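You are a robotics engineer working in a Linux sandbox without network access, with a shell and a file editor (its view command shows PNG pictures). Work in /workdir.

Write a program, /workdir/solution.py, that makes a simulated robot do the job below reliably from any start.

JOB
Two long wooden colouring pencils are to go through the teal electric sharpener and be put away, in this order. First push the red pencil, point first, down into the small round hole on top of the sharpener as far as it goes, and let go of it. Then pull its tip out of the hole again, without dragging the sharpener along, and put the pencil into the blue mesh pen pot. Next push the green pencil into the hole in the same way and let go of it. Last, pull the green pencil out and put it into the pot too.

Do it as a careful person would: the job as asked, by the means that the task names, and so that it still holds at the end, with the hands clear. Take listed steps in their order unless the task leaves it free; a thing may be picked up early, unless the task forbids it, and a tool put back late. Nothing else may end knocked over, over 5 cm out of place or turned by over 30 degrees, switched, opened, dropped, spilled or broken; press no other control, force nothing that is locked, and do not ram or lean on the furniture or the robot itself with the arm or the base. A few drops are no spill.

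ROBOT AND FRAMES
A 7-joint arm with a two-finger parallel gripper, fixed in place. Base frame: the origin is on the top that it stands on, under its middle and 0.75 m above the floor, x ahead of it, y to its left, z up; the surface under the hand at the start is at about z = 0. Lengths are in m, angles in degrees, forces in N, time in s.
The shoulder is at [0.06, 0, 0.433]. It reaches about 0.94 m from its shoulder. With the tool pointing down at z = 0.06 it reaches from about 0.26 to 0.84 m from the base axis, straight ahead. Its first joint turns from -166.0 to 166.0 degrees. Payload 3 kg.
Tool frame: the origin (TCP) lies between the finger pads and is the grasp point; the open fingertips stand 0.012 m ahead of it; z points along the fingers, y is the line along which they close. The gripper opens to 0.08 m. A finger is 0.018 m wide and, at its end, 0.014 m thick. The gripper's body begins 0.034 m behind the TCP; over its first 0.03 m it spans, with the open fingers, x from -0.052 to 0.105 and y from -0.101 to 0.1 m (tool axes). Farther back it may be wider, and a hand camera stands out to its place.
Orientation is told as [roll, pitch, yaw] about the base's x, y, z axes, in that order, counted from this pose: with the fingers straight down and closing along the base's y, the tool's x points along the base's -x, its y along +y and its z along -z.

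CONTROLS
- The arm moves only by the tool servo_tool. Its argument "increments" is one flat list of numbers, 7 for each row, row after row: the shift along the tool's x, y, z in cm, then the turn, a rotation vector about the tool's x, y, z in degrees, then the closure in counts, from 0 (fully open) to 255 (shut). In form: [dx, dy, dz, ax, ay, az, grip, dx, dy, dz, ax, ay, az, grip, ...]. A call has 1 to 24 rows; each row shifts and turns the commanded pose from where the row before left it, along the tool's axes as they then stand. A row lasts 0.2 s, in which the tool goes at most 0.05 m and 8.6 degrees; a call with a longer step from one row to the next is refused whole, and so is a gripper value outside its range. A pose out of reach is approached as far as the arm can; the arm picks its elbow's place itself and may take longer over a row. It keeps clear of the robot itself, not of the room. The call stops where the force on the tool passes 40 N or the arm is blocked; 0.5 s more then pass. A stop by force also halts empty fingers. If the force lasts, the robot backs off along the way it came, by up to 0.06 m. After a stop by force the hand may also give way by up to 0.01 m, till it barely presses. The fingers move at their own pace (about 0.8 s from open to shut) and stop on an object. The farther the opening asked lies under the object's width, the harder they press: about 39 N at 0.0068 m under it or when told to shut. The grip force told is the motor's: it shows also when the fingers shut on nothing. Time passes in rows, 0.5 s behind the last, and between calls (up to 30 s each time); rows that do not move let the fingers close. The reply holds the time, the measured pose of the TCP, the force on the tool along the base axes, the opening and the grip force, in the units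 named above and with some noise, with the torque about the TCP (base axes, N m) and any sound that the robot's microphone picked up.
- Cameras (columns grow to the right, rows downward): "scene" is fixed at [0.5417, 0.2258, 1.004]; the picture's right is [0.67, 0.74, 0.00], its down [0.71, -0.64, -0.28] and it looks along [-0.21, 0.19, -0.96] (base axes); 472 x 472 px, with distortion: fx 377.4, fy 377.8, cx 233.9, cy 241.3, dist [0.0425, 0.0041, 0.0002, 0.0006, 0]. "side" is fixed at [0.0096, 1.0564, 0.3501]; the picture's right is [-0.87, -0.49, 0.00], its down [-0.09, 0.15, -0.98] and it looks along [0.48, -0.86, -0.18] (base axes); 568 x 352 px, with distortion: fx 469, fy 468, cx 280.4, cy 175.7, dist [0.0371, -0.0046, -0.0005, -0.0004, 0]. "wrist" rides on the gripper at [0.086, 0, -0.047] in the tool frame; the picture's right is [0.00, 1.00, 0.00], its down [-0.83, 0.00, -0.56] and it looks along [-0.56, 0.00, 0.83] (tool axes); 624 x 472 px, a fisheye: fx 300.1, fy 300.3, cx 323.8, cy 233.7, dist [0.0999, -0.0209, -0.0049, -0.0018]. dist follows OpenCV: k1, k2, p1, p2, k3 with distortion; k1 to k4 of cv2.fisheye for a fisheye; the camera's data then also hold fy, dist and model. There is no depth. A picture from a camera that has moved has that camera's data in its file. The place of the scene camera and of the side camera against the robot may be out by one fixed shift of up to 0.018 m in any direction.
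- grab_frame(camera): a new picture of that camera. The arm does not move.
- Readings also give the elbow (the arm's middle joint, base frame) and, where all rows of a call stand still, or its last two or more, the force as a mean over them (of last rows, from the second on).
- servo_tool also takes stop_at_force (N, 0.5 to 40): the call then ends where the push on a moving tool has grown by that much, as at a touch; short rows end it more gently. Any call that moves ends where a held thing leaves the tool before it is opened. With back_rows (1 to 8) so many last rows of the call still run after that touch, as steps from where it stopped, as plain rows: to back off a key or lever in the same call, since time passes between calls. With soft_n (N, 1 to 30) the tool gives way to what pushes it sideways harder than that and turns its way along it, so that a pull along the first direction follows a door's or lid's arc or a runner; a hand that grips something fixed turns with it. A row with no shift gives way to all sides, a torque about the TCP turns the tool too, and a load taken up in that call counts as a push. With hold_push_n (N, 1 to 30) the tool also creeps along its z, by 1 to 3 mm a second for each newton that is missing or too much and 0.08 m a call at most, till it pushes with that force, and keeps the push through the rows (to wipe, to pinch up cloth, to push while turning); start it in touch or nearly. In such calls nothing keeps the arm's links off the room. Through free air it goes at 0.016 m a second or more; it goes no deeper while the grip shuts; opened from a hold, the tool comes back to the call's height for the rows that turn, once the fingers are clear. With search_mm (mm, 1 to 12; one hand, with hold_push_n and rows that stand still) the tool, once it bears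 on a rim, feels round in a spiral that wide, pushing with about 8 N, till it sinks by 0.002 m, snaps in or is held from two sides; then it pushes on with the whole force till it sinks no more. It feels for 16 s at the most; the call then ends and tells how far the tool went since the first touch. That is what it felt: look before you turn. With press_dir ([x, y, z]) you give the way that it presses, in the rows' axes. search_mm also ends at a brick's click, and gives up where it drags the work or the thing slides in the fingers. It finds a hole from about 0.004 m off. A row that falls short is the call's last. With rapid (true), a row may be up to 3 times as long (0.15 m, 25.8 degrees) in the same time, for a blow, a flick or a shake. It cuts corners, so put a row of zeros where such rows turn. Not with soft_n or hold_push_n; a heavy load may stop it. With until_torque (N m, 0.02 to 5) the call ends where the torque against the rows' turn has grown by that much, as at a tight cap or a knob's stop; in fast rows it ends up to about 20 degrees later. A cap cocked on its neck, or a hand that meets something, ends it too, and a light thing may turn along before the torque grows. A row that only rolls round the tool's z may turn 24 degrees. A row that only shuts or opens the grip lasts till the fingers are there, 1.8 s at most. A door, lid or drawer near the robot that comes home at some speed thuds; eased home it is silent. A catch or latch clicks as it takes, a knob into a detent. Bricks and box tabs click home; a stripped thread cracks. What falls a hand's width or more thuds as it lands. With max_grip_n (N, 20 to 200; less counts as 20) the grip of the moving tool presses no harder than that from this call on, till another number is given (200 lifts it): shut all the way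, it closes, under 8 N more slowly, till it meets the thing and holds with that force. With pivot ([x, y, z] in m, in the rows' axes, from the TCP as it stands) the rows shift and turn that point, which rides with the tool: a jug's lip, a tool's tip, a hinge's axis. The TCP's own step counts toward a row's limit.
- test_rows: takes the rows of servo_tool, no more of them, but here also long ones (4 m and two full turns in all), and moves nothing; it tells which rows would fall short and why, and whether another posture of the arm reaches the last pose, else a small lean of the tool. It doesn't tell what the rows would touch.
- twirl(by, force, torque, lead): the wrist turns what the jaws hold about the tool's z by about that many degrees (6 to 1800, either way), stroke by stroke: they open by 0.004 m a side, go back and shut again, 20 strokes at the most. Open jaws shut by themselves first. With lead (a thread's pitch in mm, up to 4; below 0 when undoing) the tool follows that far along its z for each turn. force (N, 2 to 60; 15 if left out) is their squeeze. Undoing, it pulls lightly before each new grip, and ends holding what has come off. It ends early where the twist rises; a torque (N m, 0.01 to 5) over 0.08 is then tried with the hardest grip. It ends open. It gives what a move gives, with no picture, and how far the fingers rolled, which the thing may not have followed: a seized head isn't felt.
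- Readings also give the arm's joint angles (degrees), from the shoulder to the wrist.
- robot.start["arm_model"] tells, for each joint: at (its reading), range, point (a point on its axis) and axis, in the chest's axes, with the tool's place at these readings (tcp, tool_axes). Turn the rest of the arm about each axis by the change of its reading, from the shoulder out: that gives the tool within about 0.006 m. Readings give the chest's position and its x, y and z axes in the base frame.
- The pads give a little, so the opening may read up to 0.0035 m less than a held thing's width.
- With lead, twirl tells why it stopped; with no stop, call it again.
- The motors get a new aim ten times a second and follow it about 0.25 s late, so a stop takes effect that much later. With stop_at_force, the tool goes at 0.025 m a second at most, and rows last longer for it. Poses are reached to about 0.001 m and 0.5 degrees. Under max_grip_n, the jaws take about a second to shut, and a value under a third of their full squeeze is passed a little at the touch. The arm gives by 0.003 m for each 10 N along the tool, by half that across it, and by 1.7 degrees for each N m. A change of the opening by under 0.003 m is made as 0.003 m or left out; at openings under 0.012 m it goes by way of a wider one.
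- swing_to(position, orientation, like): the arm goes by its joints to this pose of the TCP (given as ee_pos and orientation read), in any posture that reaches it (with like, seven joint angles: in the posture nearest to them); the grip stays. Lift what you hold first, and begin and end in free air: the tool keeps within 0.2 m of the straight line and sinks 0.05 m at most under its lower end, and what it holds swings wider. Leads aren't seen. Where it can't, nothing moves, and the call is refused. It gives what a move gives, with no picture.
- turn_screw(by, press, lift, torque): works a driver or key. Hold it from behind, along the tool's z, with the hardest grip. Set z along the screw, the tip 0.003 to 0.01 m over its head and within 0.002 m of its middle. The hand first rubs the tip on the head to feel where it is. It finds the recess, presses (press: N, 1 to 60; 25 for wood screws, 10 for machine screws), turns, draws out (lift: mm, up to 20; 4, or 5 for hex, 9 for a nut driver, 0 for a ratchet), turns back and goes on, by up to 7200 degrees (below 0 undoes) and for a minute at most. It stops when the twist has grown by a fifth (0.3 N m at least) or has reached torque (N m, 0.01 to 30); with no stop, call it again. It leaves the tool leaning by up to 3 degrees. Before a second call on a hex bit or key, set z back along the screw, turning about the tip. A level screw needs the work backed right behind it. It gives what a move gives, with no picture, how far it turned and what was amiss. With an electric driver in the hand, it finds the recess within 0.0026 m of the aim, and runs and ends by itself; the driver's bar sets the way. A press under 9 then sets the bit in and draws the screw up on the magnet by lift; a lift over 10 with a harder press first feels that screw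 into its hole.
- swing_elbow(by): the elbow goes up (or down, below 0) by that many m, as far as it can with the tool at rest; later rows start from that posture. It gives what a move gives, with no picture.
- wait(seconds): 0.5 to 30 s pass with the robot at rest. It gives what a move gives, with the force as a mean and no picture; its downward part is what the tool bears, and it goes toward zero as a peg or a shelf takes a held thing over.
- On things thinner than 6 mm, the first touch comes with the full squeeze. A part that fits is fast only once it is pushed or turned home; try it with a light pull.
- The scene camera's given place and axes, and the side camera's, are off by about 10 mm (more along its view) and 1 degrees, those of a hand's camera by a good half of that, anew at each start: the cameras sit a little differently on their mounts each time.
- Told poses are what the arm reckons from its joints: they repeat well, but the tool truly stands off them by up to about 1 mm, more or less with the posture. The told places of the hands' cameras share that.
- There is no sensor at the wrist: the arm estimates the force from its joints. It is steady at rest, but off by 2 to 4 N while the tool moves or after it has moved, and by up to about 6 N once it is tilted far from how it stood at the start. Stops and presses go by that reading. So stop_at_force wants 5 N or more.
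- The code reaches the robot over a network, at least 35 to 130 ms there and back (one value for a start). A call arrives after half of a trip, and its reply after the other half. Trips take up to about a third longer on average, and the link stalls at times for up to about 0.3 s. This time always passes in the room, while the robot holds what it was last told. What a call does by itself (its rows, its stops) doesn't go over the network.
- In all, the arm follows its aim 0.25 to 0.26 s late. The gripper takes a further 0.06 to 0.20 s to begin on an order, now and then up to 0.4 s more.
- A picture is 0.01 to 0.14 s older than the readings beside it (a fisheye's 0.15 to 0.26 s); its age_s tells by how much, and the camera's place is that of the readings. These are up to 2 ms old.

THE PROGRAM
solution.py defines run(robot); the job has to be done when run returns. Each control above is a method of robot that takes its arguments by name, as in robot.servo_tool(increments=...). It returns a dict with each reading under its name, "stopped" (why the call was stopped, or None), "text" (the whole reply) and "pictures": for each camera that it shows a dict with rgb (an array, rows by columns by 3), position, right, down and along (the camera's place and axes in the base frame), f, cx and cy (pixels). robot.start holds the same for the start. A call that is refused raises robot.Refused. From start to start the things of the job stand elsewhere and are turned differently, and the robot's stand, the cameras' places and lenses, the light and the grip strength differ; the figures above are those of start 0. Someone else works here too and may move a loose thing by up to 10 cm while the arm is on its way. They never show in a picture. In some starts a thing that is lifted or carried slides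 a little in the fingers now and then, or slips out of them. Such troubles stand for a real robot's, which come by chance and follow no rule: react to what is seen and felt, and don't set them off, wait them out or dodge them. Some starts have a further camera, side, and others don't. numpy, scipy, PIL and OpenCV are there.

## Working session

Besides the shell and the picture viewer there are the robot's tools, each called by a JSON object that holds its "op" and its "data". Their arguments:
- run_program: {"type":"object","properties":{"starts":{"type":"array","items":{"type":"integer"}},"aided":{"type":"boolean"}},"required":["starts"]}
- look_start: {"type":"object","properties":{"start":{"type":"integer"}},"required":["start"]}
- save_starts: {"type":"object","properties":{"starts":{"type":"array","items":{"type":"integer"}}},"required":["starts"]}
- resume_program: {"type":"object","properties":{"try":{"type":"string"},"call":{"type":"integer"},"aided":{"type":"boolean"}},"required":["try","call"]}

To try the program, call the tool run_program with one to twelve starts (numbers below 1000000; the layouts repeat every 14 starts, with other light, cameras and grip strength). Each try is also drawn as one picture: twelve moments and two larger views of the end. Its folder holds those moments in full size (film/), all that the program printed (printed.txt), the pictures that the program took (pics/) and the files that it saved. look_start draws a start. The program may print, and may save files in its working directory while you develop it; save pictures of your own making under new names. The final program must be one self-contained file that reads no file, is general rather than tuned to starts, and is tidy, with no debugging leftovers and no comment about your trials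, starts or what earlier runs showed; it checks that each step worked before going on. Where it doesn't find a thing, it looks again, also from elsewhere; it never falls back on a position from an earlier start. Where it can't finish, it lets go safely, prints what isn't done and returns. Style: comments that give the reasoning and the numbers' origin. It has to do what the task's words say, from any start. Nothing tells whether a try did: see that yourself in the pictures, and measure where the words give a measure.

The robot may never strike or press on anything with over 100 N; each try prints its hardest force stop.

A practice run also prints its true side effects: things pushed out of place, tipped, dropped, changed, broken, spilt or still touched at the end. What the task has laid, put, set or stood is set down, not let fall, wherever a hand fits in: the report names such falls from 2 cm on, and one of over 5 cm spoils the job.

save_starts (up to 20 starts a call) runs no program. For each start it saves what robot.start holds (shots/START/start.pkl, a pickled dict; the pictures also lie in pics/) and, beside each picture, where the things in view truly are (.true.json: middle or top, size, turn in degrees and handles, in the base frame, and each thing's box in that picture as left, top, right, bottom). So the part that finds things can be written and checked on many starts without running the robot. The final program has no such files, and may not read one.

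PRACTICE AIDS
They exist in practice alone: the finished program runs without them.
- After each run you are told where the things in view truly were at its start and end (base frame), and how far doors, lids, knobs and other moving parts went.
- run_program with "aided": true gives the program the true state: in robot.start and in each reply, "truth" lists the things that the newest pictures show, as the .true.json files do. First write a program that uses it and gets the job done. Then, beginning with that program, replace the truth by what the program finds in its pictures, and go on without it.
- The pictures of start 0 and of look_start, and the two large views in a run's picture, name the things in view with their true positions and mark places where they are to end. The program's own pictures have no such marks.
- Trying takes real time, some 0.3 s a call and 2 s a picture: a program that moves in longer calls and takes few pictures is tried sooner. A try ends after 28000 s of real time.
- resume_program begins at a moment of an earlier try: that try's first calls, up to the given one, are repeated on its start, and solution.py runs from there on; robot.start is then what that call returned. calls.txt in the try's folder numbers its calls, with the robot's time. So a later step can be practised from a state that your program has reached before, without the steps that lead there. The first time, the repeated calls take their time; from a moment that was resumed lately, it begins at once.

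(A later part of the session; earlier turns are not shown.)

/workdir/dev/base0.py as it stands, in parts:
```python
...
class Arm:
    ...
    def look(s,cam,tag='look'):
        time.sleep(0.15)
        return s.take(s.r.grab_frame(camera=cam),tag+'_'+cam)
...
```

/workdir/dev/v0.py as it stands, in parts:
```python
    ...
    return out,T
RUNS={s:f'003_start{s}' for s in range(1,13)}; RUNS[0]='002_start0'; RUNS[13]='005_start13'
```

View /workdir/dev/s.png

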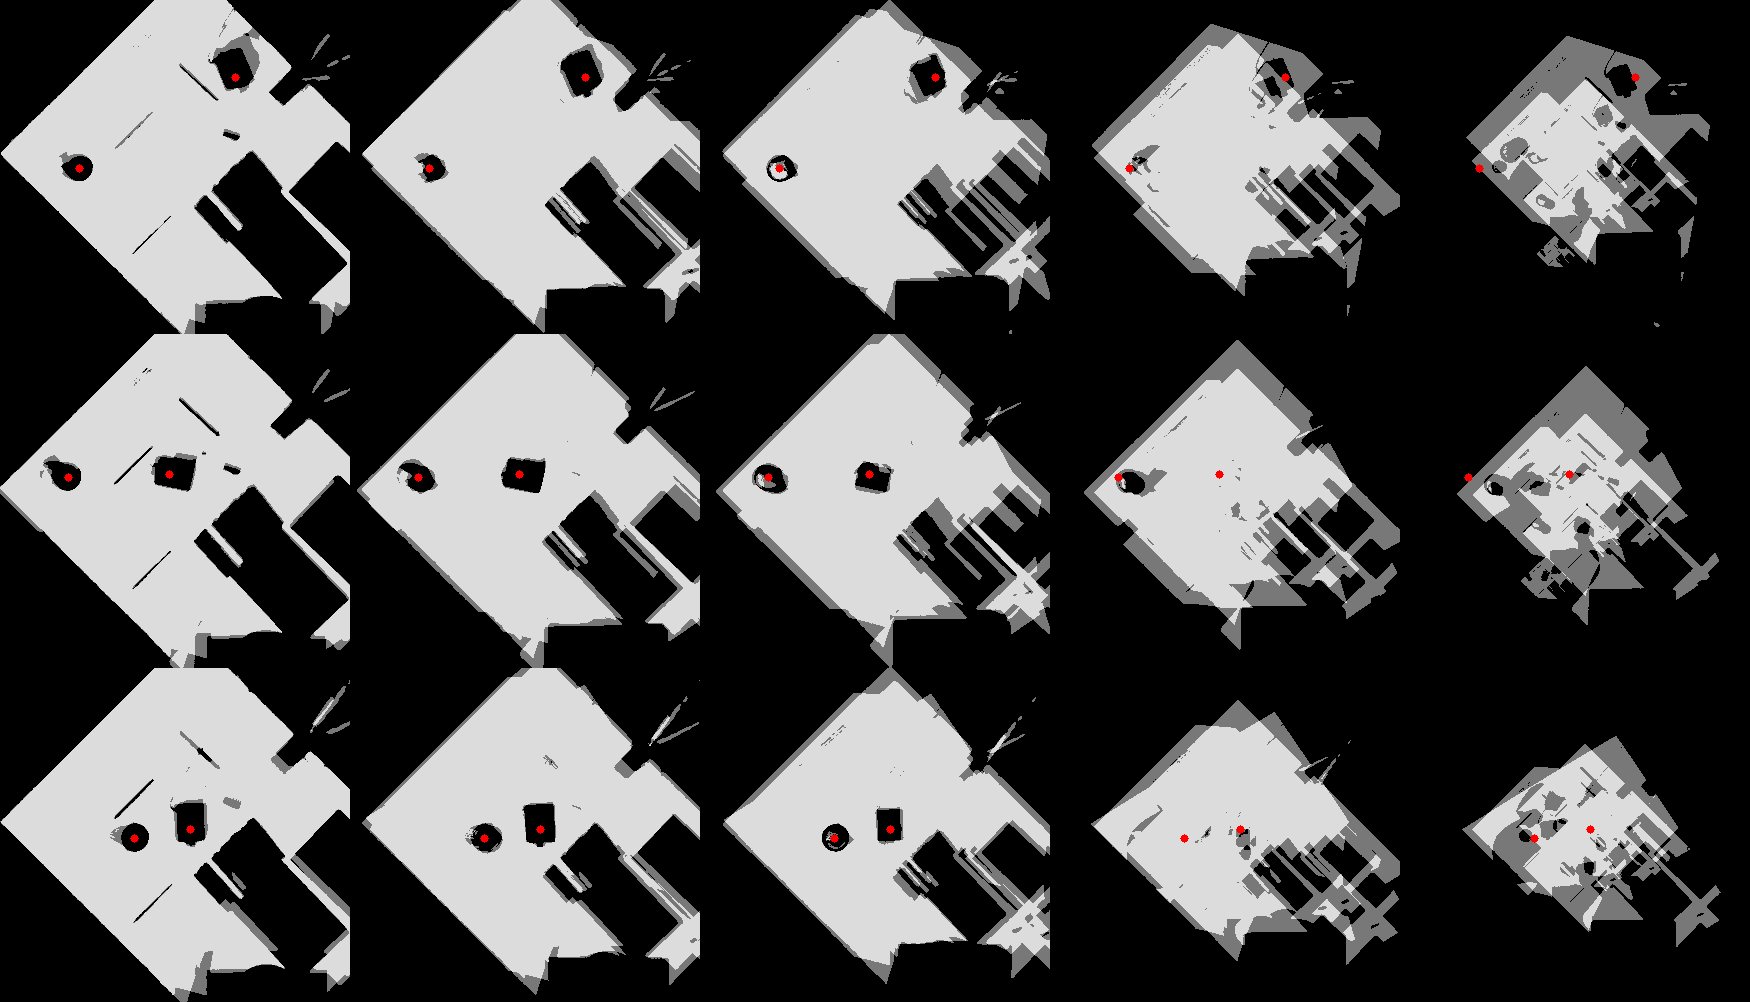

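```bash
mkdir -p /workdir/src; cd /workdir/src; cat > a_head.py <<'EOF'
"""Put the red and then the green pencil through the sharpener and into the pen pot.

A pencil is taken from the desk with the fingers pointing down and the hand camera
over its back end.  Turning the hand by a right angle then stands it on its point,
with the camera looking down along it at the hole.  Everything is measured with the
hand camera, whose mount is calibrated on the way.  Lengths are in m, angles in degrees.
"""
import time

import cv2
import numpy as np
from scipy.optimize import least_squares
from scipy.spatial.transform import Rotation

# Sizes of the things, measured in pictures and by touch.
PENCIL_R = 0.0037        # hexagon: 7 mm over the flats, 8 mm over the corners
PAINTED = 0.154          # length of the painted shaft
CONE = 0.019             # length of the sharpened end
MOUTH_Z = 0.118          # top of the sharpener's dome
FUNNEL_R = 0.0105        # metal funnel that leads into the 10 mm bore
BORE_DEPTH = 0.037
POT_R = 0.04
POT_H = 0.098

UP = np.array([0.0, 0.0, 1.0])


class Setback(Exception):
    """A step did not work out; the job goes on from a fresh look."""


# ---------------------------------------------------------------- geometry

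def unit(v):
    return v / np.linalg.norm(v, axis=-1, keepdims=True)


def turn(rotvec):
    return Rotation.from_rotvec(rotvec).as_matrix()


def rotvec_of(R):
    return Rotation.from_matrix(R).as_rotvec()


def level(azimuth):
    """Horizontal unit vector(s) of that azimuth."""
    a = np.radians(azimuth)
    return np.stack([np.cos(a), np.sin(a), 0 * a], -1)


def azimuth_of(v):
    return np.degrees(np.arctan2(v[1], v[0]))


def at_height(p, z):
    return np.array([p[0], p[1], z])


def apart(a, b):
    """Horizontal distance."""
    return np.linalg.norm((a - b)[..., :2], axis=-1)


def attitude(heading, lean):
    """Tool axes: fingers down and x towards `heading`, then the fingers raised by `lean` that way."""
    x = level(heading)
    return np.column_stack([x, np.cross(-UP, x), -UP]) @ turn([0, np.radians(lean), 0])


def lattice(*axes):
    """All combinations of the given values, one for each row."""
    return np.stack(np.meshgrid(*axes, indexing='ij'), -1).reshape(-1, len(axes))


def square(centre, half, step, z, azimuth=0.0):
    """Level grid of points; its rows advance along `azimuth`."""
    s = np.arange(-round(half / step), round(half / step) + 1) * step
    return at_height(centre, z) + s[:, None, None] * level(azimuth) + s[None, :, None] * level(azimuth + 90)


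EOF
cat > b_view.py <<'EOF'
# ---------------------------------------------------------------- cameras

class View:
    """A picture with its camera's model; `mount` corrects the told place (shift, rotation vector)."""

    def __init__(self, picture, mount=None):
        self.rgb = picture['rgb']
        self.told_place = np.array(picture['position'])
        axes = np.column_stack([picture['right'], picture['down'], picture['along']])
        self.told_axes = Rotation.from_matrix(axes).as_matrix()
        self.focal = np.array([picture['f'], picture['fy']])
        self.middle = np.array([picture['cx'], picture['cy']])
        self.fisheye = picture['model'] == 'fisheye'
        self.radial = picture['dist'][:4 if self.fisheye else 2]
        self.mount = np.zeros(6) if mount is None else mount
        # Colours are taken relative to the brightness, so that shade hardly matters;
        # the added 25 keeps the grain of dark pixels from counting as colour.
        r, g, b = cv2.split(cv2.GaussianBlur(self.rgb.astype(np.float32), (0, 0), 0.7))
        bright = np.maximum(np.maximum(r, g), b) + 25
        self.tints = {name: np.maximum(excess / bright, 0) for name, excess in dict(
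            red=r - np.maximum(g, b),
            green=g - np.maximum(r, b),
            blue=b - np.maximum(r, g),
            teal=np.minimum(g, b) - r - np.maximum(b - g, 0),
            yellow=np.minimum(r, g) - b,
            warm=np.maximum(r, g) - b).items()}

    def pose(self, mount=None):
        mount = self.mount if mount is None else mount
        return self.told_place + self.told_axes @ mount[:3], self.told_axes @ turn(mount[3:])

    def _stretch(self, t):
        return 1 + sum(k * t ** (2 * i + 2) for i, k in enumerate(self.radial))

    def pixels(self, points):
        place, axes = self.pose()
        q = (points - place) @ axes
        off_axis = np.hypot(q[..., 0], q[..., 1]) + 1e-9
        angle = np.arctan2(off_axis, q[..., 2])
        t = np.minimum(angle, 1.3)      # 1.3 rad lies beyond the edge of every picture
        t = t if self.fisheye else np.tan(t)
        return q[..., :2] * (t * self._stretch(t) / off_axis)[..., None] * self.focal + self.middle

    def rays(self, pixels):
        """Directions in the fisheye camera's own axes."""
        m = (pixels - self.middle) / self.focal
        angle = radius = np.linalg.norm(m, axis=-1) + 1e-9
        for _ in range(12):
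            angle = radius / self._stretch(angle)
        return np.column_stack([m * (np.sin(angle) / radius)[:, None], np.cos(angle)])

    def sample(self, tint, points):
        """How strongly the picture shows that tint at these points (0 outside it)."""
        uv = self.pixels(points).astype(np.float32)
        flat = np.resize(uv, (uv.size // 2048 + 1, 1024, 2))    # remap wants a picture-shaped map
        values = cv2.remap(self.tints[tint], flat, None, cv2.INTER_LINEAR)
        return values.ravel()[:uv.size // 2].reshape(uv.shape[:-1])


class Mount:
    """The hand camera's error on its mount, found from features seen from several tool poses.

    With the right mount the two rays to a feature meet.  The error is some 6 mm and
    0.6 degrees as told; the fit leaves about 1 mm and 0.05 degrees.
    """
    SPREAD = np.array([0.008] * 3 + [0.01] * 3)

    def __init__(self):
        self.error = np.zeros(6)        # shared by all views of the hand camera
        self.views, self.features, self.pairs = [], [], []

    def learn(self, views):
        sift, matcher = cv2.SIFT_create(contrastThreshold=0.015), cv2.BFMatcher()
        for view in views:
            keys, marks = sift.detectAndCompute(cv2.cvtColor(view.rgb, cv2.COLOR_RGB2GRAY), None)
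            if len(keys) < 10:
                continue
            rays = view.rays(np.array([k.pt for k in keys]) - 0.25)    # SIFT's pixel offset
            for j, (old_rays, old_marks) in enumerate(self.features):
                if np.linalg.norm(view.told_place - self.views[j].told_place) < 0.04:
                    continue
                for a, b in matcher.knnMatch(marks, old_marks, k=2):
                    new, old = rays[a.queryIdx], old_rays[a.trainIdx]
                    # What keeps its place in the picture is the hand itself.
                    if a.distance < 0.75 * b.distance and np.linalg.norm(new - old) > 0.02:
                        self.pairs.append((len(self.views), j, *new, *old))
            self.views.append(view)
            self.features.append((rays, marks))
        if len(self.pairs) >= 50:
            self._fit(np.array(self.pairs))

    def _fit(self, pairs):
        i, j = pairs[:, :2].T.astype(int)

        def misses(error):
            """By how many pixels (300 to the radian) the two rays pass each other."""
            places, axes = map(np.array, zip(*[v.pose(error) for v in self.views]))
            a = np.einsum('nij,nj->ni', axes[i], pairs[:, 2:5])
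            b = np.einsum('nij,nj->ni', axes[j], pairs[:, 5:8])
            base = unit(places[i] - places[j])
            lever = np.sqrt(np.sum(np.cross(a, base) ** 2 + np.cross(b, base) ** 2, 1))
            return 300 * np.sum(np.cross(a, b) * base, 1) / lever

        error = self.error.copy()
        for gate, noise in ((15, 3), (4, 1), (1.5, 0.4)):       # false matches drop out step by step
            good = np.abs(misses(error)) < gate
            error = least_squares(lambda e: np.r_[misses(e)[good], 0.4 * e / self.SPREAD], error,
                                  loss='cauchy', f_scale=noise, x_scale=self.SPREAD).x
        self.error[:] = error


EOF
cat > c_find.py <<'EOF'
# ---------------------------------------------------------------- finding things

def ring_match(view, tint, points, step, *bands):
    """For each grid point, the weighted sum of the tint's means in bands (from r, to r, weight) round it."""
    n = int(max(band[1] for band in bands) / step) + 1
    r = np.hypot(*np.mgrid[-n:n + 1, -n:n + 1]) * step
    kernel = 0
    for inner, outer, weight in bands:
        inside = np.clip((outer - r) / step + 0.5, 0, 1) - np.clip((inner - r) / step + 0.5, 0, 1)
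        kernel = kernel + weight * inside / inside.sum()
    return cv2.filter2D(view.sample(tint, points), -1, kernel, borderType=cv2.BORDER_CONSTANT)


def peak(scores, points):
    best = np.unravel_index(np.argmax(scores), scores.shape)
    return points[best], scores[best]


def find_mouth(views, centre, half):
    """Middle of the funnel's rim, a colourless disc in the teal dome; None if it is not seen."""
    R = FUNNEL_R
    points = square(centre, half + 0.02, 0.0015, MOUTH_Z)
    scores = [ring_match(v, 'teal', points, 0.0015, (R + 0.002, R + 0.008, 1), (-1, R - 0.002, -1.5))
              for v in views]
    spot, _ = peak(sum(np.maximum(s, 0) ** 2 for s in scores), points)
    points = square(spot, 0.02, 0.00025, MOUTH_Z)
    scores = [ring_match(v, 'teal', points, 0.00025, (R, R + 0.003, 1), (R - 0.003, R, -1)) for v in views]
    spot, _ = peak(sum(scores), points)
    return spot, max(s.max() for s in scores)


def find_pot(views, centre, half):
    """Middle of the pot's foot: a blue disc on the desk with a blue ring above it; or None."""
    step = 0.002
    foot, rim = (square(centre, half + 0.06, step, z) for z in (0.007, POT_H))
    scores = [ring_match(v, 'blue', foot, step, (-1, POT_R - 0.003, 1), (POT_R + 0.003, POT_R + 0.018, -1))
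              + ring_match(v, 'blue', rim, step, (POT_R - 0.003, POT_R + 0.001, 1), (POT_R + 0.002, POT_R + 0.007, -1))
              for v in views]
    spot, _ = peak(sum(np.maximum(s, 0) ** 2 for s in scores), foot)
    return at_height(spot, 0), max(s.max() for s in scores)


def best_run(profile):
    """First and last index of the stretch with the greatest sum."""
    total = np.r_[0, np.cumsum(profile)]
    last = np.argmax(total - np.minimum.accumulate(total))
    return np.argmin(total[:last + 1]), last - 1


def spot_lying(view, colour, centre, half):
    """Middle, azimuth and score of the best long, thin line of that colour with desk beside it."""
    step = 0.002
    points = square(centre, 1.42 * half + 0.08, step, PENCIL_R)
    paint, desk = view.sample(colour, points), view.sample('yellow', points)
    n = len(points) // 2
    best = (None, None, 0)
    for azimuth in np.arange(0, 180, 2.5):
        back = cv2.getRotationMatrix2D((n, n), azimuth, 1)
        p, d = (cv2.warpAffine(x, back, x.shape, flags=cv2.INTER_LINEAR | cv2.WARP_INVERSE_MAP)
                for x in (paint, desk))
        # 6 mm off its axis a pencil has ended but a felt pen has not; and the
        # felt pens lie in a row, without bare desk on both sides.
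        ridge = np.maximum(p - np.maximum(np.roll(p, 3, 1), np.roll(p, -3, 1)), 0)
        alone = np.clip(np.minimum(np.roll(d, 5, 1), np.roll(d, -5, 1)) / 0.5, 0.3, 1)
        _, score, _, (col, row) = cv2.minMaxLoc(cv2.blur(ridge * alone, (1, int(PAINTED / step))))
        if score > best[2]:
            col, row = np.clip(np.rint(back @ [col, row, 1]).astype(int), 0, 2 * n)
            best = (points[row, col], azimuth, score)
    return best


def measure_lying(view, colour, middle, azimuth):
    along, across = np.arange(-0.13, 0.13, 0.0005), np.arange(-0.012, 0.0121, 0.0005)
    core, flank = np.abs(across) < 0.0022, np.abs(np.abs(across) - 0.008) < 0.0012
    for _ in range(3):
        axis, side = level(azimuth), level(azimuth + 90)
        points = middle + along[:, None, None] * axis + across[None, :, None] * side
        paint = view.sample(colour, points)
        paint = paint - np.median(paint[:, flank])
        profile = cv2.blur(paint, (5, 1))[:, np.abs(across) < 0.006].max(1)
        strength = np.percentile(profile, 70)
        first, last = best_run(profile - 0.5 * strength)
        if last - first < 100:
            return None
        rows = np.arange(first + 10, last - 10)
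        weight = np.maximum(paint[rows] - 0.4 * strength, 0) + 1e-9
        offsets = weight @ across / weight.sum(1)
        slope, shift = least_squares(lambda x: np.polyval(x, along[rows]) - offsets, [0, 0],
                                     loss='soft_l1', f_scale=0.0005).x
        mid = (along[first] + along[last]) / 2
        middle = middle + mid * axis + (shift + slope * mid) * side
        azimuth += np.degrees(slope)
    length = along[last] - along[first]
    width = 0.0005 * np.median((paint[rows] > 0.5 * strength).sum(1))
    desk = view.sample('yellow', points)
    contrast = np.abs(desk[:, np.abs(across) < 0.0012].mean(1) - np.median(desk[:, flank], 1))
    ends = contrast[max(first - 26, 0):max(first - 8, 1)].mean(), contrast[min(last + 8, 519):last + 26].mean()
    back = level(azimuth) * (1 if ends[0] > ends[1] else -1)
    return middle, back, length, width, strength, sorted(ends)


EOF
cd ../dev; cat > lib.py <<'EOF'
import glob,pickle,json
src=''.join(open(f).read() for f in sorted(glob.glob('/workdir/src/[a-z]_*.py')))
exec(compile(src,'solution','exec'))
np.set_printoptions(precision=4, suppress=True, linewidth=170)
def load(run):
    L=pickle.load(open(f'/workdir/runs/{run}/log.pkl','rb')); out=[]; T={}; last=None
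    for tag,r in L:
        if 'ee_pos' in r: last=r
        for t in r.get('truth',[]): T.setdefault(t['name'],t)
        for cam,pic in r.get('pictures',{}).items(): out.append((tag,cam,pic,{t['name']:t for t in r.get('truth',[])},last))
    return out,T
RUNS={s:f'003_start{s}' for s in range(1,13)}; RUNS[13]='005_start13'; RUNS[22]='005_start22'
NAME=dict(red='blunt colouring pencil',green='colouring pencil',mouth="sharpener's mouth",pot='pen pot')
def tp(T,k):
    t=T[NAME[k]]; return np.array(t.get('centre',t.get('top')))
EOF
cat > t.py <<'EOF'
from lib import *
c=np.array([.5,.33,0])
for s,run in RUNS.items():
    P,T=load(run); M=Mount(); V=[View(p,M.error) for t,cam,p,*_ in P if cam=='wrist' and t in('s_wrist','start')][:4]
    H=[View(p,M.error) for t,cam,p,*_ in P if t=='hover_wrist']
    M.learn(V+H[:1]); t0=time.time()
    m,sm=find_mouth(V[1:],c,.42); p,sp=find_pot(V[1:],c,.42)
    print(s,'mouth',((m-tp(T,'mouth'))[:2]*1000).round(1),'%.2f'%sm,['%.2f'%find_mouth([v],c,.42)[1] for v in V],'pot',((p-tp(T,'pot'))[:2]*1000).round(1),'%.2f'%sp,['%.2f'%find_pot([v],c,.42)[1] for v in V],'%.1f'%(time.time()-t0))
    for col in ('red','green'):
        o=[]
        for v in V[1:]+(H if col=='green' else []):
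            a,az,sc=spot_lying(v,col,c,.42); r=measure_lying(v,col,a,az) if a is not None else None
            if r is None: o.append('%.2f none'%sc); continue
            e=r[0]-tp(T,col)
            o.append('%.2f a%.1f l%.1f az%.1f L%.0f w%.1f s%.2f e%.2f/%.2f'%(sc,e@level(-45)*1000,e@level(45)*1000,azimuth_of(r[1]),r[2]*1000,r[3]*1000,r[4],*r[5]))
        print('   ',col,' | '.join(o))
    if s>3: break
EOF
time python3 t.py
```

```text
1 mouth [-0.5 -0.3] 0.15 ['0.19', '0.12', '0.14', '0.15'] pot [ 0. -1.] 0.43 ['0.47', '0.43', '0.39', '0.38'] 0.6
    red 0.32 a7.5 l-0.6 az-45.1 L156 w7.5 s0.44 e0.02/0.24 | 0.29 a7.3 l-0.9 az-45.2 L155 w8.0 s0.41 e0.01/0.24 | 0.29 a6.6 l-0.1 az-45.3 L157 w8.0 s0.43 e0.01/0.21
    green 0.27 a8.6 l-0.7 az-44.9 L152 w6.0 s0.32 e0.01/0.17 | 0.33 a8.6 l-0.7 az-45.1 L153 w6.0 s0.37 e0.01/0.23 | 0.21 a8.9 l-0.7 az-44.9 L153 w6.0 s0.22 e0.01/0.12 | 0.30 a7.6 l-0.2 az-45.3 L158 w6.5 s0.31 e0.01/0.20 | 0.29 a7.1 l-0.4 az-45.0 L162 w6.5 s0.32 e0.01/0.19
2 mouth [ 0.5 -1.8] 0.14 ['0.17', '0.10', '0.14', '0.13'] pot [ 0. -1.] 0.51 ['0.48', '0.48', '0.51', '0.47'] 0.6
    red 0.22 a8.1 l-0.1 az-45.2 L157 w7.5 s0.37 e0.01/0.23 | 0.21 a8.9 l0.4 az-45.3 L156 w9.0 s0.33 e0.02/0.21 | 0.25 a7.1 l0.5 az-45.2 L156 w8.0 s0.36 e0.01/0.23
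    green 0.18 a8.3 l-0.4 az-45.1 L151 w6.0 s0.22 e0.01/0.16 | 0.26 a9.6 l-0.3 az-45.2 L153 w5.5 s0.30 e0.01/0.19 | 0.12 a8.3 l-0.3 az-45.2 L153 w6.0 s0.13 e0.00/0.10 | 0.30 a8.9 l-0.2 az-45.4 L158 w6.5 s0.30 e0.01/0.20 | 0.27 a7.4 l-0.5 az-45.2 L164 w6.5 s0.30 e0.00/0.18
3 mouth [-0.5  0. ] 0.15 ['0.06', '0.12', '0.15', '0.15'] pot [-1. -1.] 0.50 ['0.12', '0.46', '0.50', '0.40'] 0.7
    red 0.30 a7.3 l-0.6 az-45.2 L156 w7.5 s0.42 e0.02/0.25 | 0.25 a6.8 l-1.1 az-45.3 L155 w8.5 s0.37 e0.02/0.23 | 0.28 a6.4 l0.2 az-45.1 L156 w7.5 s0.42 e0.01/0.21
    green 0.23 a7.8 l-0.7 az-45.1 L152 w6.0 s0.29 e0.01/0.17 | 0.27 a8.5 l-0.5 az-45.2 L153 w5.5 s0.34 e0.00/0.21 | 0.19 a8.0 l0.5 az-45.2 L155 w6.0 s0.17 e0.00/0.11 | 0.32 a8.4 l-0.1 az-45.3 L157 w6.5 s0.32 e0.01/0.21 | 0.29 a6.4 l0.2 az-45.1 L161 w6.5 s0.32 e0.00/0.18
4 mouth [ 0.2 -1.5] 0.17 ['0.20', '0.13', '0.17', '0.17'] pot [-1. -3.] 0.46 ['0.43', '0.46', '0.41', '0.36'] 0.6
    red 0.30 a9.1 l-1.8 az-45.1 L156 w7.5 s0.46 e0.01/0.23 | 0.19 a25.1 l-1.9 az-45.1 L124 w9.0 s0.42 e0.01/0.28 | 0.35 a8.6 l-1.1 az-44.9 L156 w8.0 s0.47 e0.01/0.23
    green 0.32 a10.7 l-1.2 az-45.1 L153 w6.0 s0.37 e0.00/0.15 | 0.35 a10.8 l-1.4 az-45.1 L153 w6.0 s0.38 e0.01/0.20 | 0.20 a11.0 l-0.8 az-45.2 L154 w6.5 s0.20 e0.00/0.10 | 0.33 a9.7 l-0.7 az-45.1 L156 w7.0 s0.35 e0.01/0.21 | 0.30 a7.2 l-1.1 az-45.1 L161 w6.5 s0.35 e0.00/0.16
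real	0m19.245s
user	0m25.921s
sys	0m1.406s
```

```bash
cd /workdir/dev; cat > t.py <<'EOF'
from lib import *
def R_of(o): return Rotation.from_euler('xyz',o,degrees=True).as_matrix()@np.diag([-1.,1,-1])
P,T=load('002_start0')
W=[(p,l) for t,c,p,_,l in P if c=='wrist' and 0.004<l['width']<0.01]
print(len(W))
ims=[cv2.resize(p['rgb'][130:455,275:375],None,fx=2,fy=2,interpolation=cv2.INTER_CUBIC) for p,l in W[:9]]
r=[cv2.resize(np.repeat((View(p).tints['red'][130:455,275:375,None]*300).clip(0,255).astype(np.uint8),3,2),None,fx=2,fy=2) for p,l in W[:9]]
cv2.imwrite('s.png',np.vstack([np.hstack(ims),np.hstack(r)])[...,::-1])
EOF
python3 t.py
```

```text
11
```

View /workdir/dev/s.png

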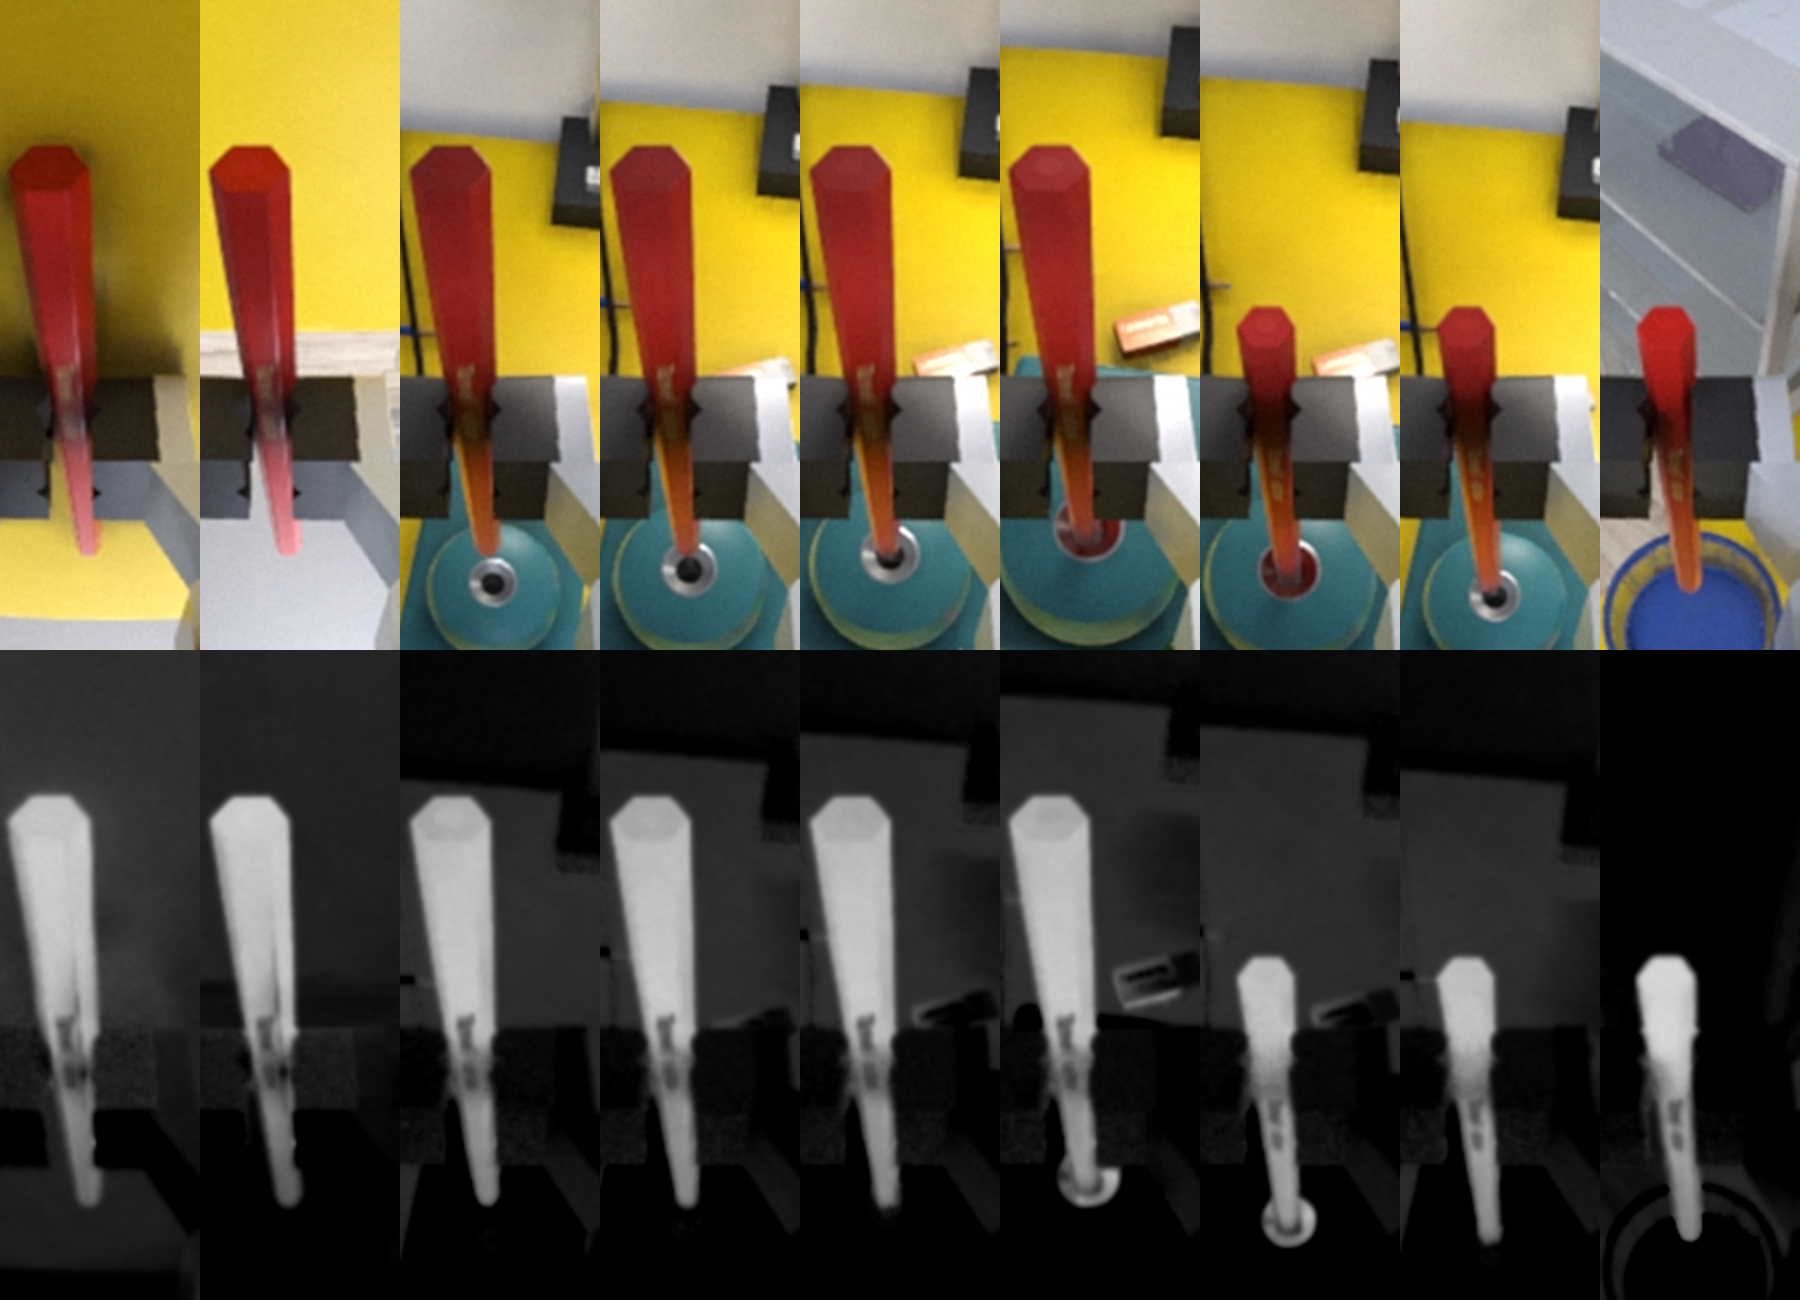

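```bash
cd /workdir/dev; python3 - <<'EOF'
import pickle
for run,idx in (('005_start4',(19,20,21,22,33)),('005_start3',(20,33))):
    L=pickle.load(open(f'../runs/{run}/log.pkl','rb'))
    for i in idx: print(run,i,L[i][0],L[i][1]['text'].replace('\n',' | ')[:900],'\n')
import numpy as np
for s in (0,1,7,10):
    m=pickle.load(open(f'../shots/{s}/start.pkl','rb'))['arm_model']; print(m['range'])
print(np.round(m['point'],3),m['at'],m['tcp'])
EOF
```

```text
005_start4 19 move clock: 22.4 | ee_pos: [0.311, 0.3252, 0.0217] | orientation: [0.1, -12.0, 134.8] | wrist_force: [-0.9, -2.4, -0.3] | wrist_torque: [0.18, -0.15, 0.09] | width: 0.0332 | grip_force: 0.0 | joint angles: [26.9, 43.7, 17.0, 143.5, -4.0, -4.7, -91.3] | elbow: [0.2949, 0.146, 0.607] | joints allow a turn about the tool's z of: [270.0, -170.0] | chest position: [0.0001, -0.0, 0.4329] | chest axes: [[1.0, 0.0, 0.0], [0.0, 1.0, 0.0], [0.0, 0.0, 1.0]] 

005_start4 20 move clock: 24.2 | ee_pos: [0.3124, 0.3259, 0.014] | orientation: [0.1, -12.0, 134.8] | wrist_force: [0.1, -2.2, 1.0] | wrist_torque: [0.22, -0.02, 0.0] | width: 0.0332 | grip_force: 0.1 | joint angles: [27.4, 45.2, 16.4, 142.4, -4.2, -5.1, -91.3] | elbow: [0.298, 0.1502, 0.6001] | joints allow a turn about the tool's z of: [270.0, -170.0] | chest position: [0.0001, -0.0, 0.4329] | chest axes: [[1.0, 0.0, 0.0], [0.0, 1.0, 0.0], [0.0, 0.0, 1.0]] | stops so far: 1, the hardest at 40 N | stopped in row 7: the force on the tool passed its limit at 40 N (the readings are from after the stop); the commanded pose is now the measured one 

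005_start4 21 move clock: 25.2 | ee_pos: [0.3124, 0.3259, 0.014] | orientation: [0.1, -12.0, 134.8] | wrist_force: [0.2, -2.1, 0.7] | wrist_torque: [0.2, 0.0, 0.0] | width: 0.0332 | grip_force: 0.1 | joint angles: [27.4, 45.2, 16.4, 142.4, -4.2, -5.2, -91.4] | elbow: [0.2979, 0.149, 0.6] | joints allow a turn about the tool's z of: [270.0, -170.0] | chest position: [0.0001, -0.0, 0.4329] | chest axes: [[1.0, 0.0, 0.0], [0.0, 1.0, 0.0], [0.0, 0.0, 1.0]] | stops so far: 1, the hardest at 40 N 

005_start4 22 jaws clock: 26.7 | ee_pos: [0.3121, 0.3259, 0.0144] | orientation: [0.0, -12.0, 134.8] | wrist_force: [0.4, -1.9, 2.1] | mean force: [0.22, -1.53, 0.73] | wrist_torque: [0.27, 0.17, 0.03] | width: 0.0067 | grip_force: 43.6 | joint angles: [27.4, 45.0, 16.4, 142.5, -4.2, -5.1, -91.3] | elbow: [0.2971, 0.149, 0.6001] | joints allow a turn about the tool's z of: [270.0, -170.0] | chest position: [0.0001, -0.0, 0.4329] | chest axes: [[1.0, 0.0, 0.0], [0.0, 1.0, 0.0], [0.0, 0.0, 1.0]] | stops so far: 1, the hardest at 40 N 

005_start4 33 move clock: 40.4 | ee_pos: [0.5083, 0.2365, 0.1963] | orientation: [0.2, 78.0, 136.9] | wrist_force: [0.3, -1.6, 0.1] | wrist_torque: [0.37, -0.16, 0.08] | width: 0.0067 | grip_force: 44.1 | joint angles: [39.9, 33.5, 9.7, 127.0, -86.5, 84.2, -19.9] | elbow: [0.2372, 0.1659, 0.6518] | joints allow a turn about the tool's z of: [130.0, -180.0] | chest position: [0.0001, -0.0, 0.4329] | chest axes: [[1.0, 0.0, 0.0], [0.0, 1.0, 0.0], [0.0, 0.0, 1.0]] | stops so far: 1, the hardest at 40 N | stopped in row 16: the force on the tool changed by as much as was asked; the commanded pose now lies on the row's line, as far along as the tool got 

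005_start3 20 move clock: 26.2 | ee_pos: [0.3112, 0.3261, 0.014] | orientation: [0.0, -11.9, 134.9] | wrist_force: [-0.4, 0.2, 1.8] | wrist_torque: [0.07, 0.01, 0.07] | width: 0.0331 | grip_force: 0.1 | joint angles: [27.4, 45.2, 15.7, 142.5, -8.8, -5.3, -87.6] | elbow: [0.2991, 0.149, 0.6] | joints allow a turn about the tool's z of: [270.0, -170.0] | chest position: [-0.0, -0.0, 0.4329] | chest axes: [[1.0, 0.0, 0.0], [0.0, 1.0, 0.0], [0.0, 0.0, 1.0]] | stopped in row 7: the force on the tool changed by as much as was asked; the commanded pose now lies on the row's line, as far along as the tool got 

005_start3 33 move clock: 42.1 | ee_pos: [0.5413, 0.2585, 0.2113] | orientation: [-0.1, 78.2, 137.2] | wrist_force: [-1.2, -1.3, 0.9] | wrist_torque: [-0.08, -0.28, 0.27] | width: 0.0058 | grip_force: 34.6 | joint angles: [45.1, 34.3, 3.3, 121.4, -85.3, 81.2, -24.6] | elbow: [0.23, 0.1781, 0.6479] | joints allow a turn about the tool's z of: [140.0, -180.0] | chest position: [-0.0, -0.0, 0.4329] | chest axes: [[1.0, 0.0, 0.0], [0.0, 1.0, 0.0], [0.0, 0.0, 1.0]] | stopped in row 12: the force on the tool changed by as much as was asked; the commanded pose now lies on the row's line, as far along as the tool got 

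[[-164.0, 164.0], [-99.0, 99.0], [-164.0, 164.0], [6.0, 174.0], [-164.0, 164.0], [-33.0, 179.0], [-209.0, 119.0]]
[[-164.0, 164.0], [-99.0, 99.0], [-164.0, 164.0], [6.0, 174.0], [-164.0, 164.0], [-33.0, 179.0], [-209.0, 119.0]]
[[-164.0, 164.0], [-99.0, 99.0], [-164.0, 164.0], [6.0, 174.0], [-164.0, 164.0], [-33.0, 179.0], [-209.0, 119.0]]
[[-164.0, 164.0], [-99.0, 99.0], [-164.0, 164.0], [6.0, 174.0], [-164.0, 164.0], [-33.0, 179.0], [-209.0, 119.0]]
[[ 0.06   0.     0.   ]
 [ 0.06   0.     0.   ]
 [ 0.048 -0.033  0.314]
 [ 0.071  0.045  0.323]
 [ 0.166  0.358  0.105]
 [ 0.166  0.358  0.105]
 [ 0.191  0.442 -0.002]] [69.72, -6.43, 3.75, 142.23, 0.6, 44.19, 73.01] [0.1914, 0.4423, -0.1016]
```

```bash
cd /workdir/src; python3 - <<'EOF'
s=open('a_head.py').read()
s=s.replace('''import time

import cv2''','''import time
from collections import namedtuple

import cv2''').replace('''from scipy.spatial.transform import Rotation
''','''from scipy.spatial import cKDTree
from scipy.spatial.transform import Rotation
''').replace('''PAINTED = 0.154          # length of the painted shaft
CONE = 0.019             # length of the sharpened end
''','''LENGTH = 0.173           # the two pencils are within 2 mm of this
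CONE = 0.018             # the unpainted, sharpened end
PAINTED = LENGTH - CONE
''').replace('''UP = np.array([0.0, 0.0, 1.0])
''','''UP = np.array([0.0, 0.0, 1.0])

# A pencil: where its point is, and the unit vector from there to its back end.
Pencil = namedtuple('Pencil', 'tip axis')
''')
open('a_head.py','w').write(s)
EOF
cat > d_held.py <<'EOF'
def measure_held(view, colour, tcp, axes, believed):
    """The pencil between the pads, in the tool frame; None if it is not seen there.

    The pads keep it in the tool's x-z plane, and the camera looks along that plane.
    The bearings of the two painted ends tell how it has turned and slid.
    """
    eye = (view.pose()[0] - tcp) @ axes
    bearing = np.radians(np.arange(14, 95, 0.1))        # from the tool's -x towards its z
    rays = np.column_stack([-np.cos(bearing), 0 * bearing, np.sin(bearing)])
    away = np.array([-believed.axis[2], 0, believed.axis[0]])
    reach = np.clip((believed.tip - eye) @ away / np.maximum(rays @ away, 1e-3), 0.03, 0.24)
    line = eye * [1, 0, 1] + reach[:, None] * rays
    across = np.arange(-0.014, 0.0141, 0.0004)
    points = tcp + (line[:, None] + across[:, None] * [0, 1, 0]) @ axes.T
    t = np.abs(np.arange(-17, 18) * 0.0004)
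    core, flank = t < 0.003, t > 0.005
    kernel = (core / core.sum() - flank / flank.sum())[None]
    central = np.abs(across) < 0.005
    own, warm = (cv2.filter2D(view.sample(tint, points), -1, kernel)[:, central] for tint in (colour, 'warm'))

    near = np.flatnonzero(line[:, 0] > 0.006)
    strength = np.median(own[near[:30]].max(1))
    near = near[:1 + np.argmax(np.cumsum(own[near].max(1) - 0.5 * strength))]
    # Seen at a grazing angle, the far part mirrors the yellow desk; that still stands out from teal and blue.
    mixed = np.maximum(own, warm)
    far = np.flatnonzero(line[:, 0] < -0.015)[::-1]
    far = far[:1 + np.argmax(np.cumsum(np.minimum(mixed[far].max(1), 0.3) - 0.12))]
    return near, far, own, mixed, bearing, strength, points
EOF
cd ../dev; cat > t.py <<'EOF'
from lib import *
def R_of(o): return Rotation.from_euler('xyz',o,degrees=True).as_matrix()@np.diag([-1.,1,-1])
ims=[]
for s in (1,2,3,4,5,13):
    P,T=load(f'005_start{s}'); M=Mount(); M.learn([View(p,M.error) for t,c,p,*_ in P if t in('s_wrist','hover_wrist','swung_wrist')])
    for t,c,p,Tn,l in P:
        if t in ('lift_wrist','swung_wrist','over_wrist','out_wrist','pot_wrist'):
            v=View(p,M.error); tcp=np.array(l['ee_pos']); R=R_of(l['orientation']); L=0.115 if t[:2] in('li','sw','ov') else .145
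            ax=np.array([np.cos(.21),0,-np.sin(.21)]); b=Pencil(np.array([0,0,.011 if L<.12 else .003])-L*ax,ax)
            near,far,own,mixed,be,st,pts=measure_held(v,'green',tcp,R,b)
            uv=v.pixels(pts).astype(np.float32); im=cv2.remap(v.rgb,uv,None,cv2.INTER_LINEAR)[:560].copy()
            im[near[-1],:12]=im[far[-1],:12]=(255,0,0)
            pr=np.full((560,30,3),255,np.uint8)
            for i in range(560): pr[i,int(np.clip(own[i].max()*40,0,29))]=(0,160,0); pr[i,int(np.clip(mixed[i].max()*40,0,29))]=(200,0,0)
            ims.append(np.hstack([im,pr])[::-1])
cv2.imwrite('s.png',np.vstack([np.hstack(ims[:18]),np.hstack(ims[18:36])])[...,::-1])
EOF
python3 t.py
```

```text
(no output)
```

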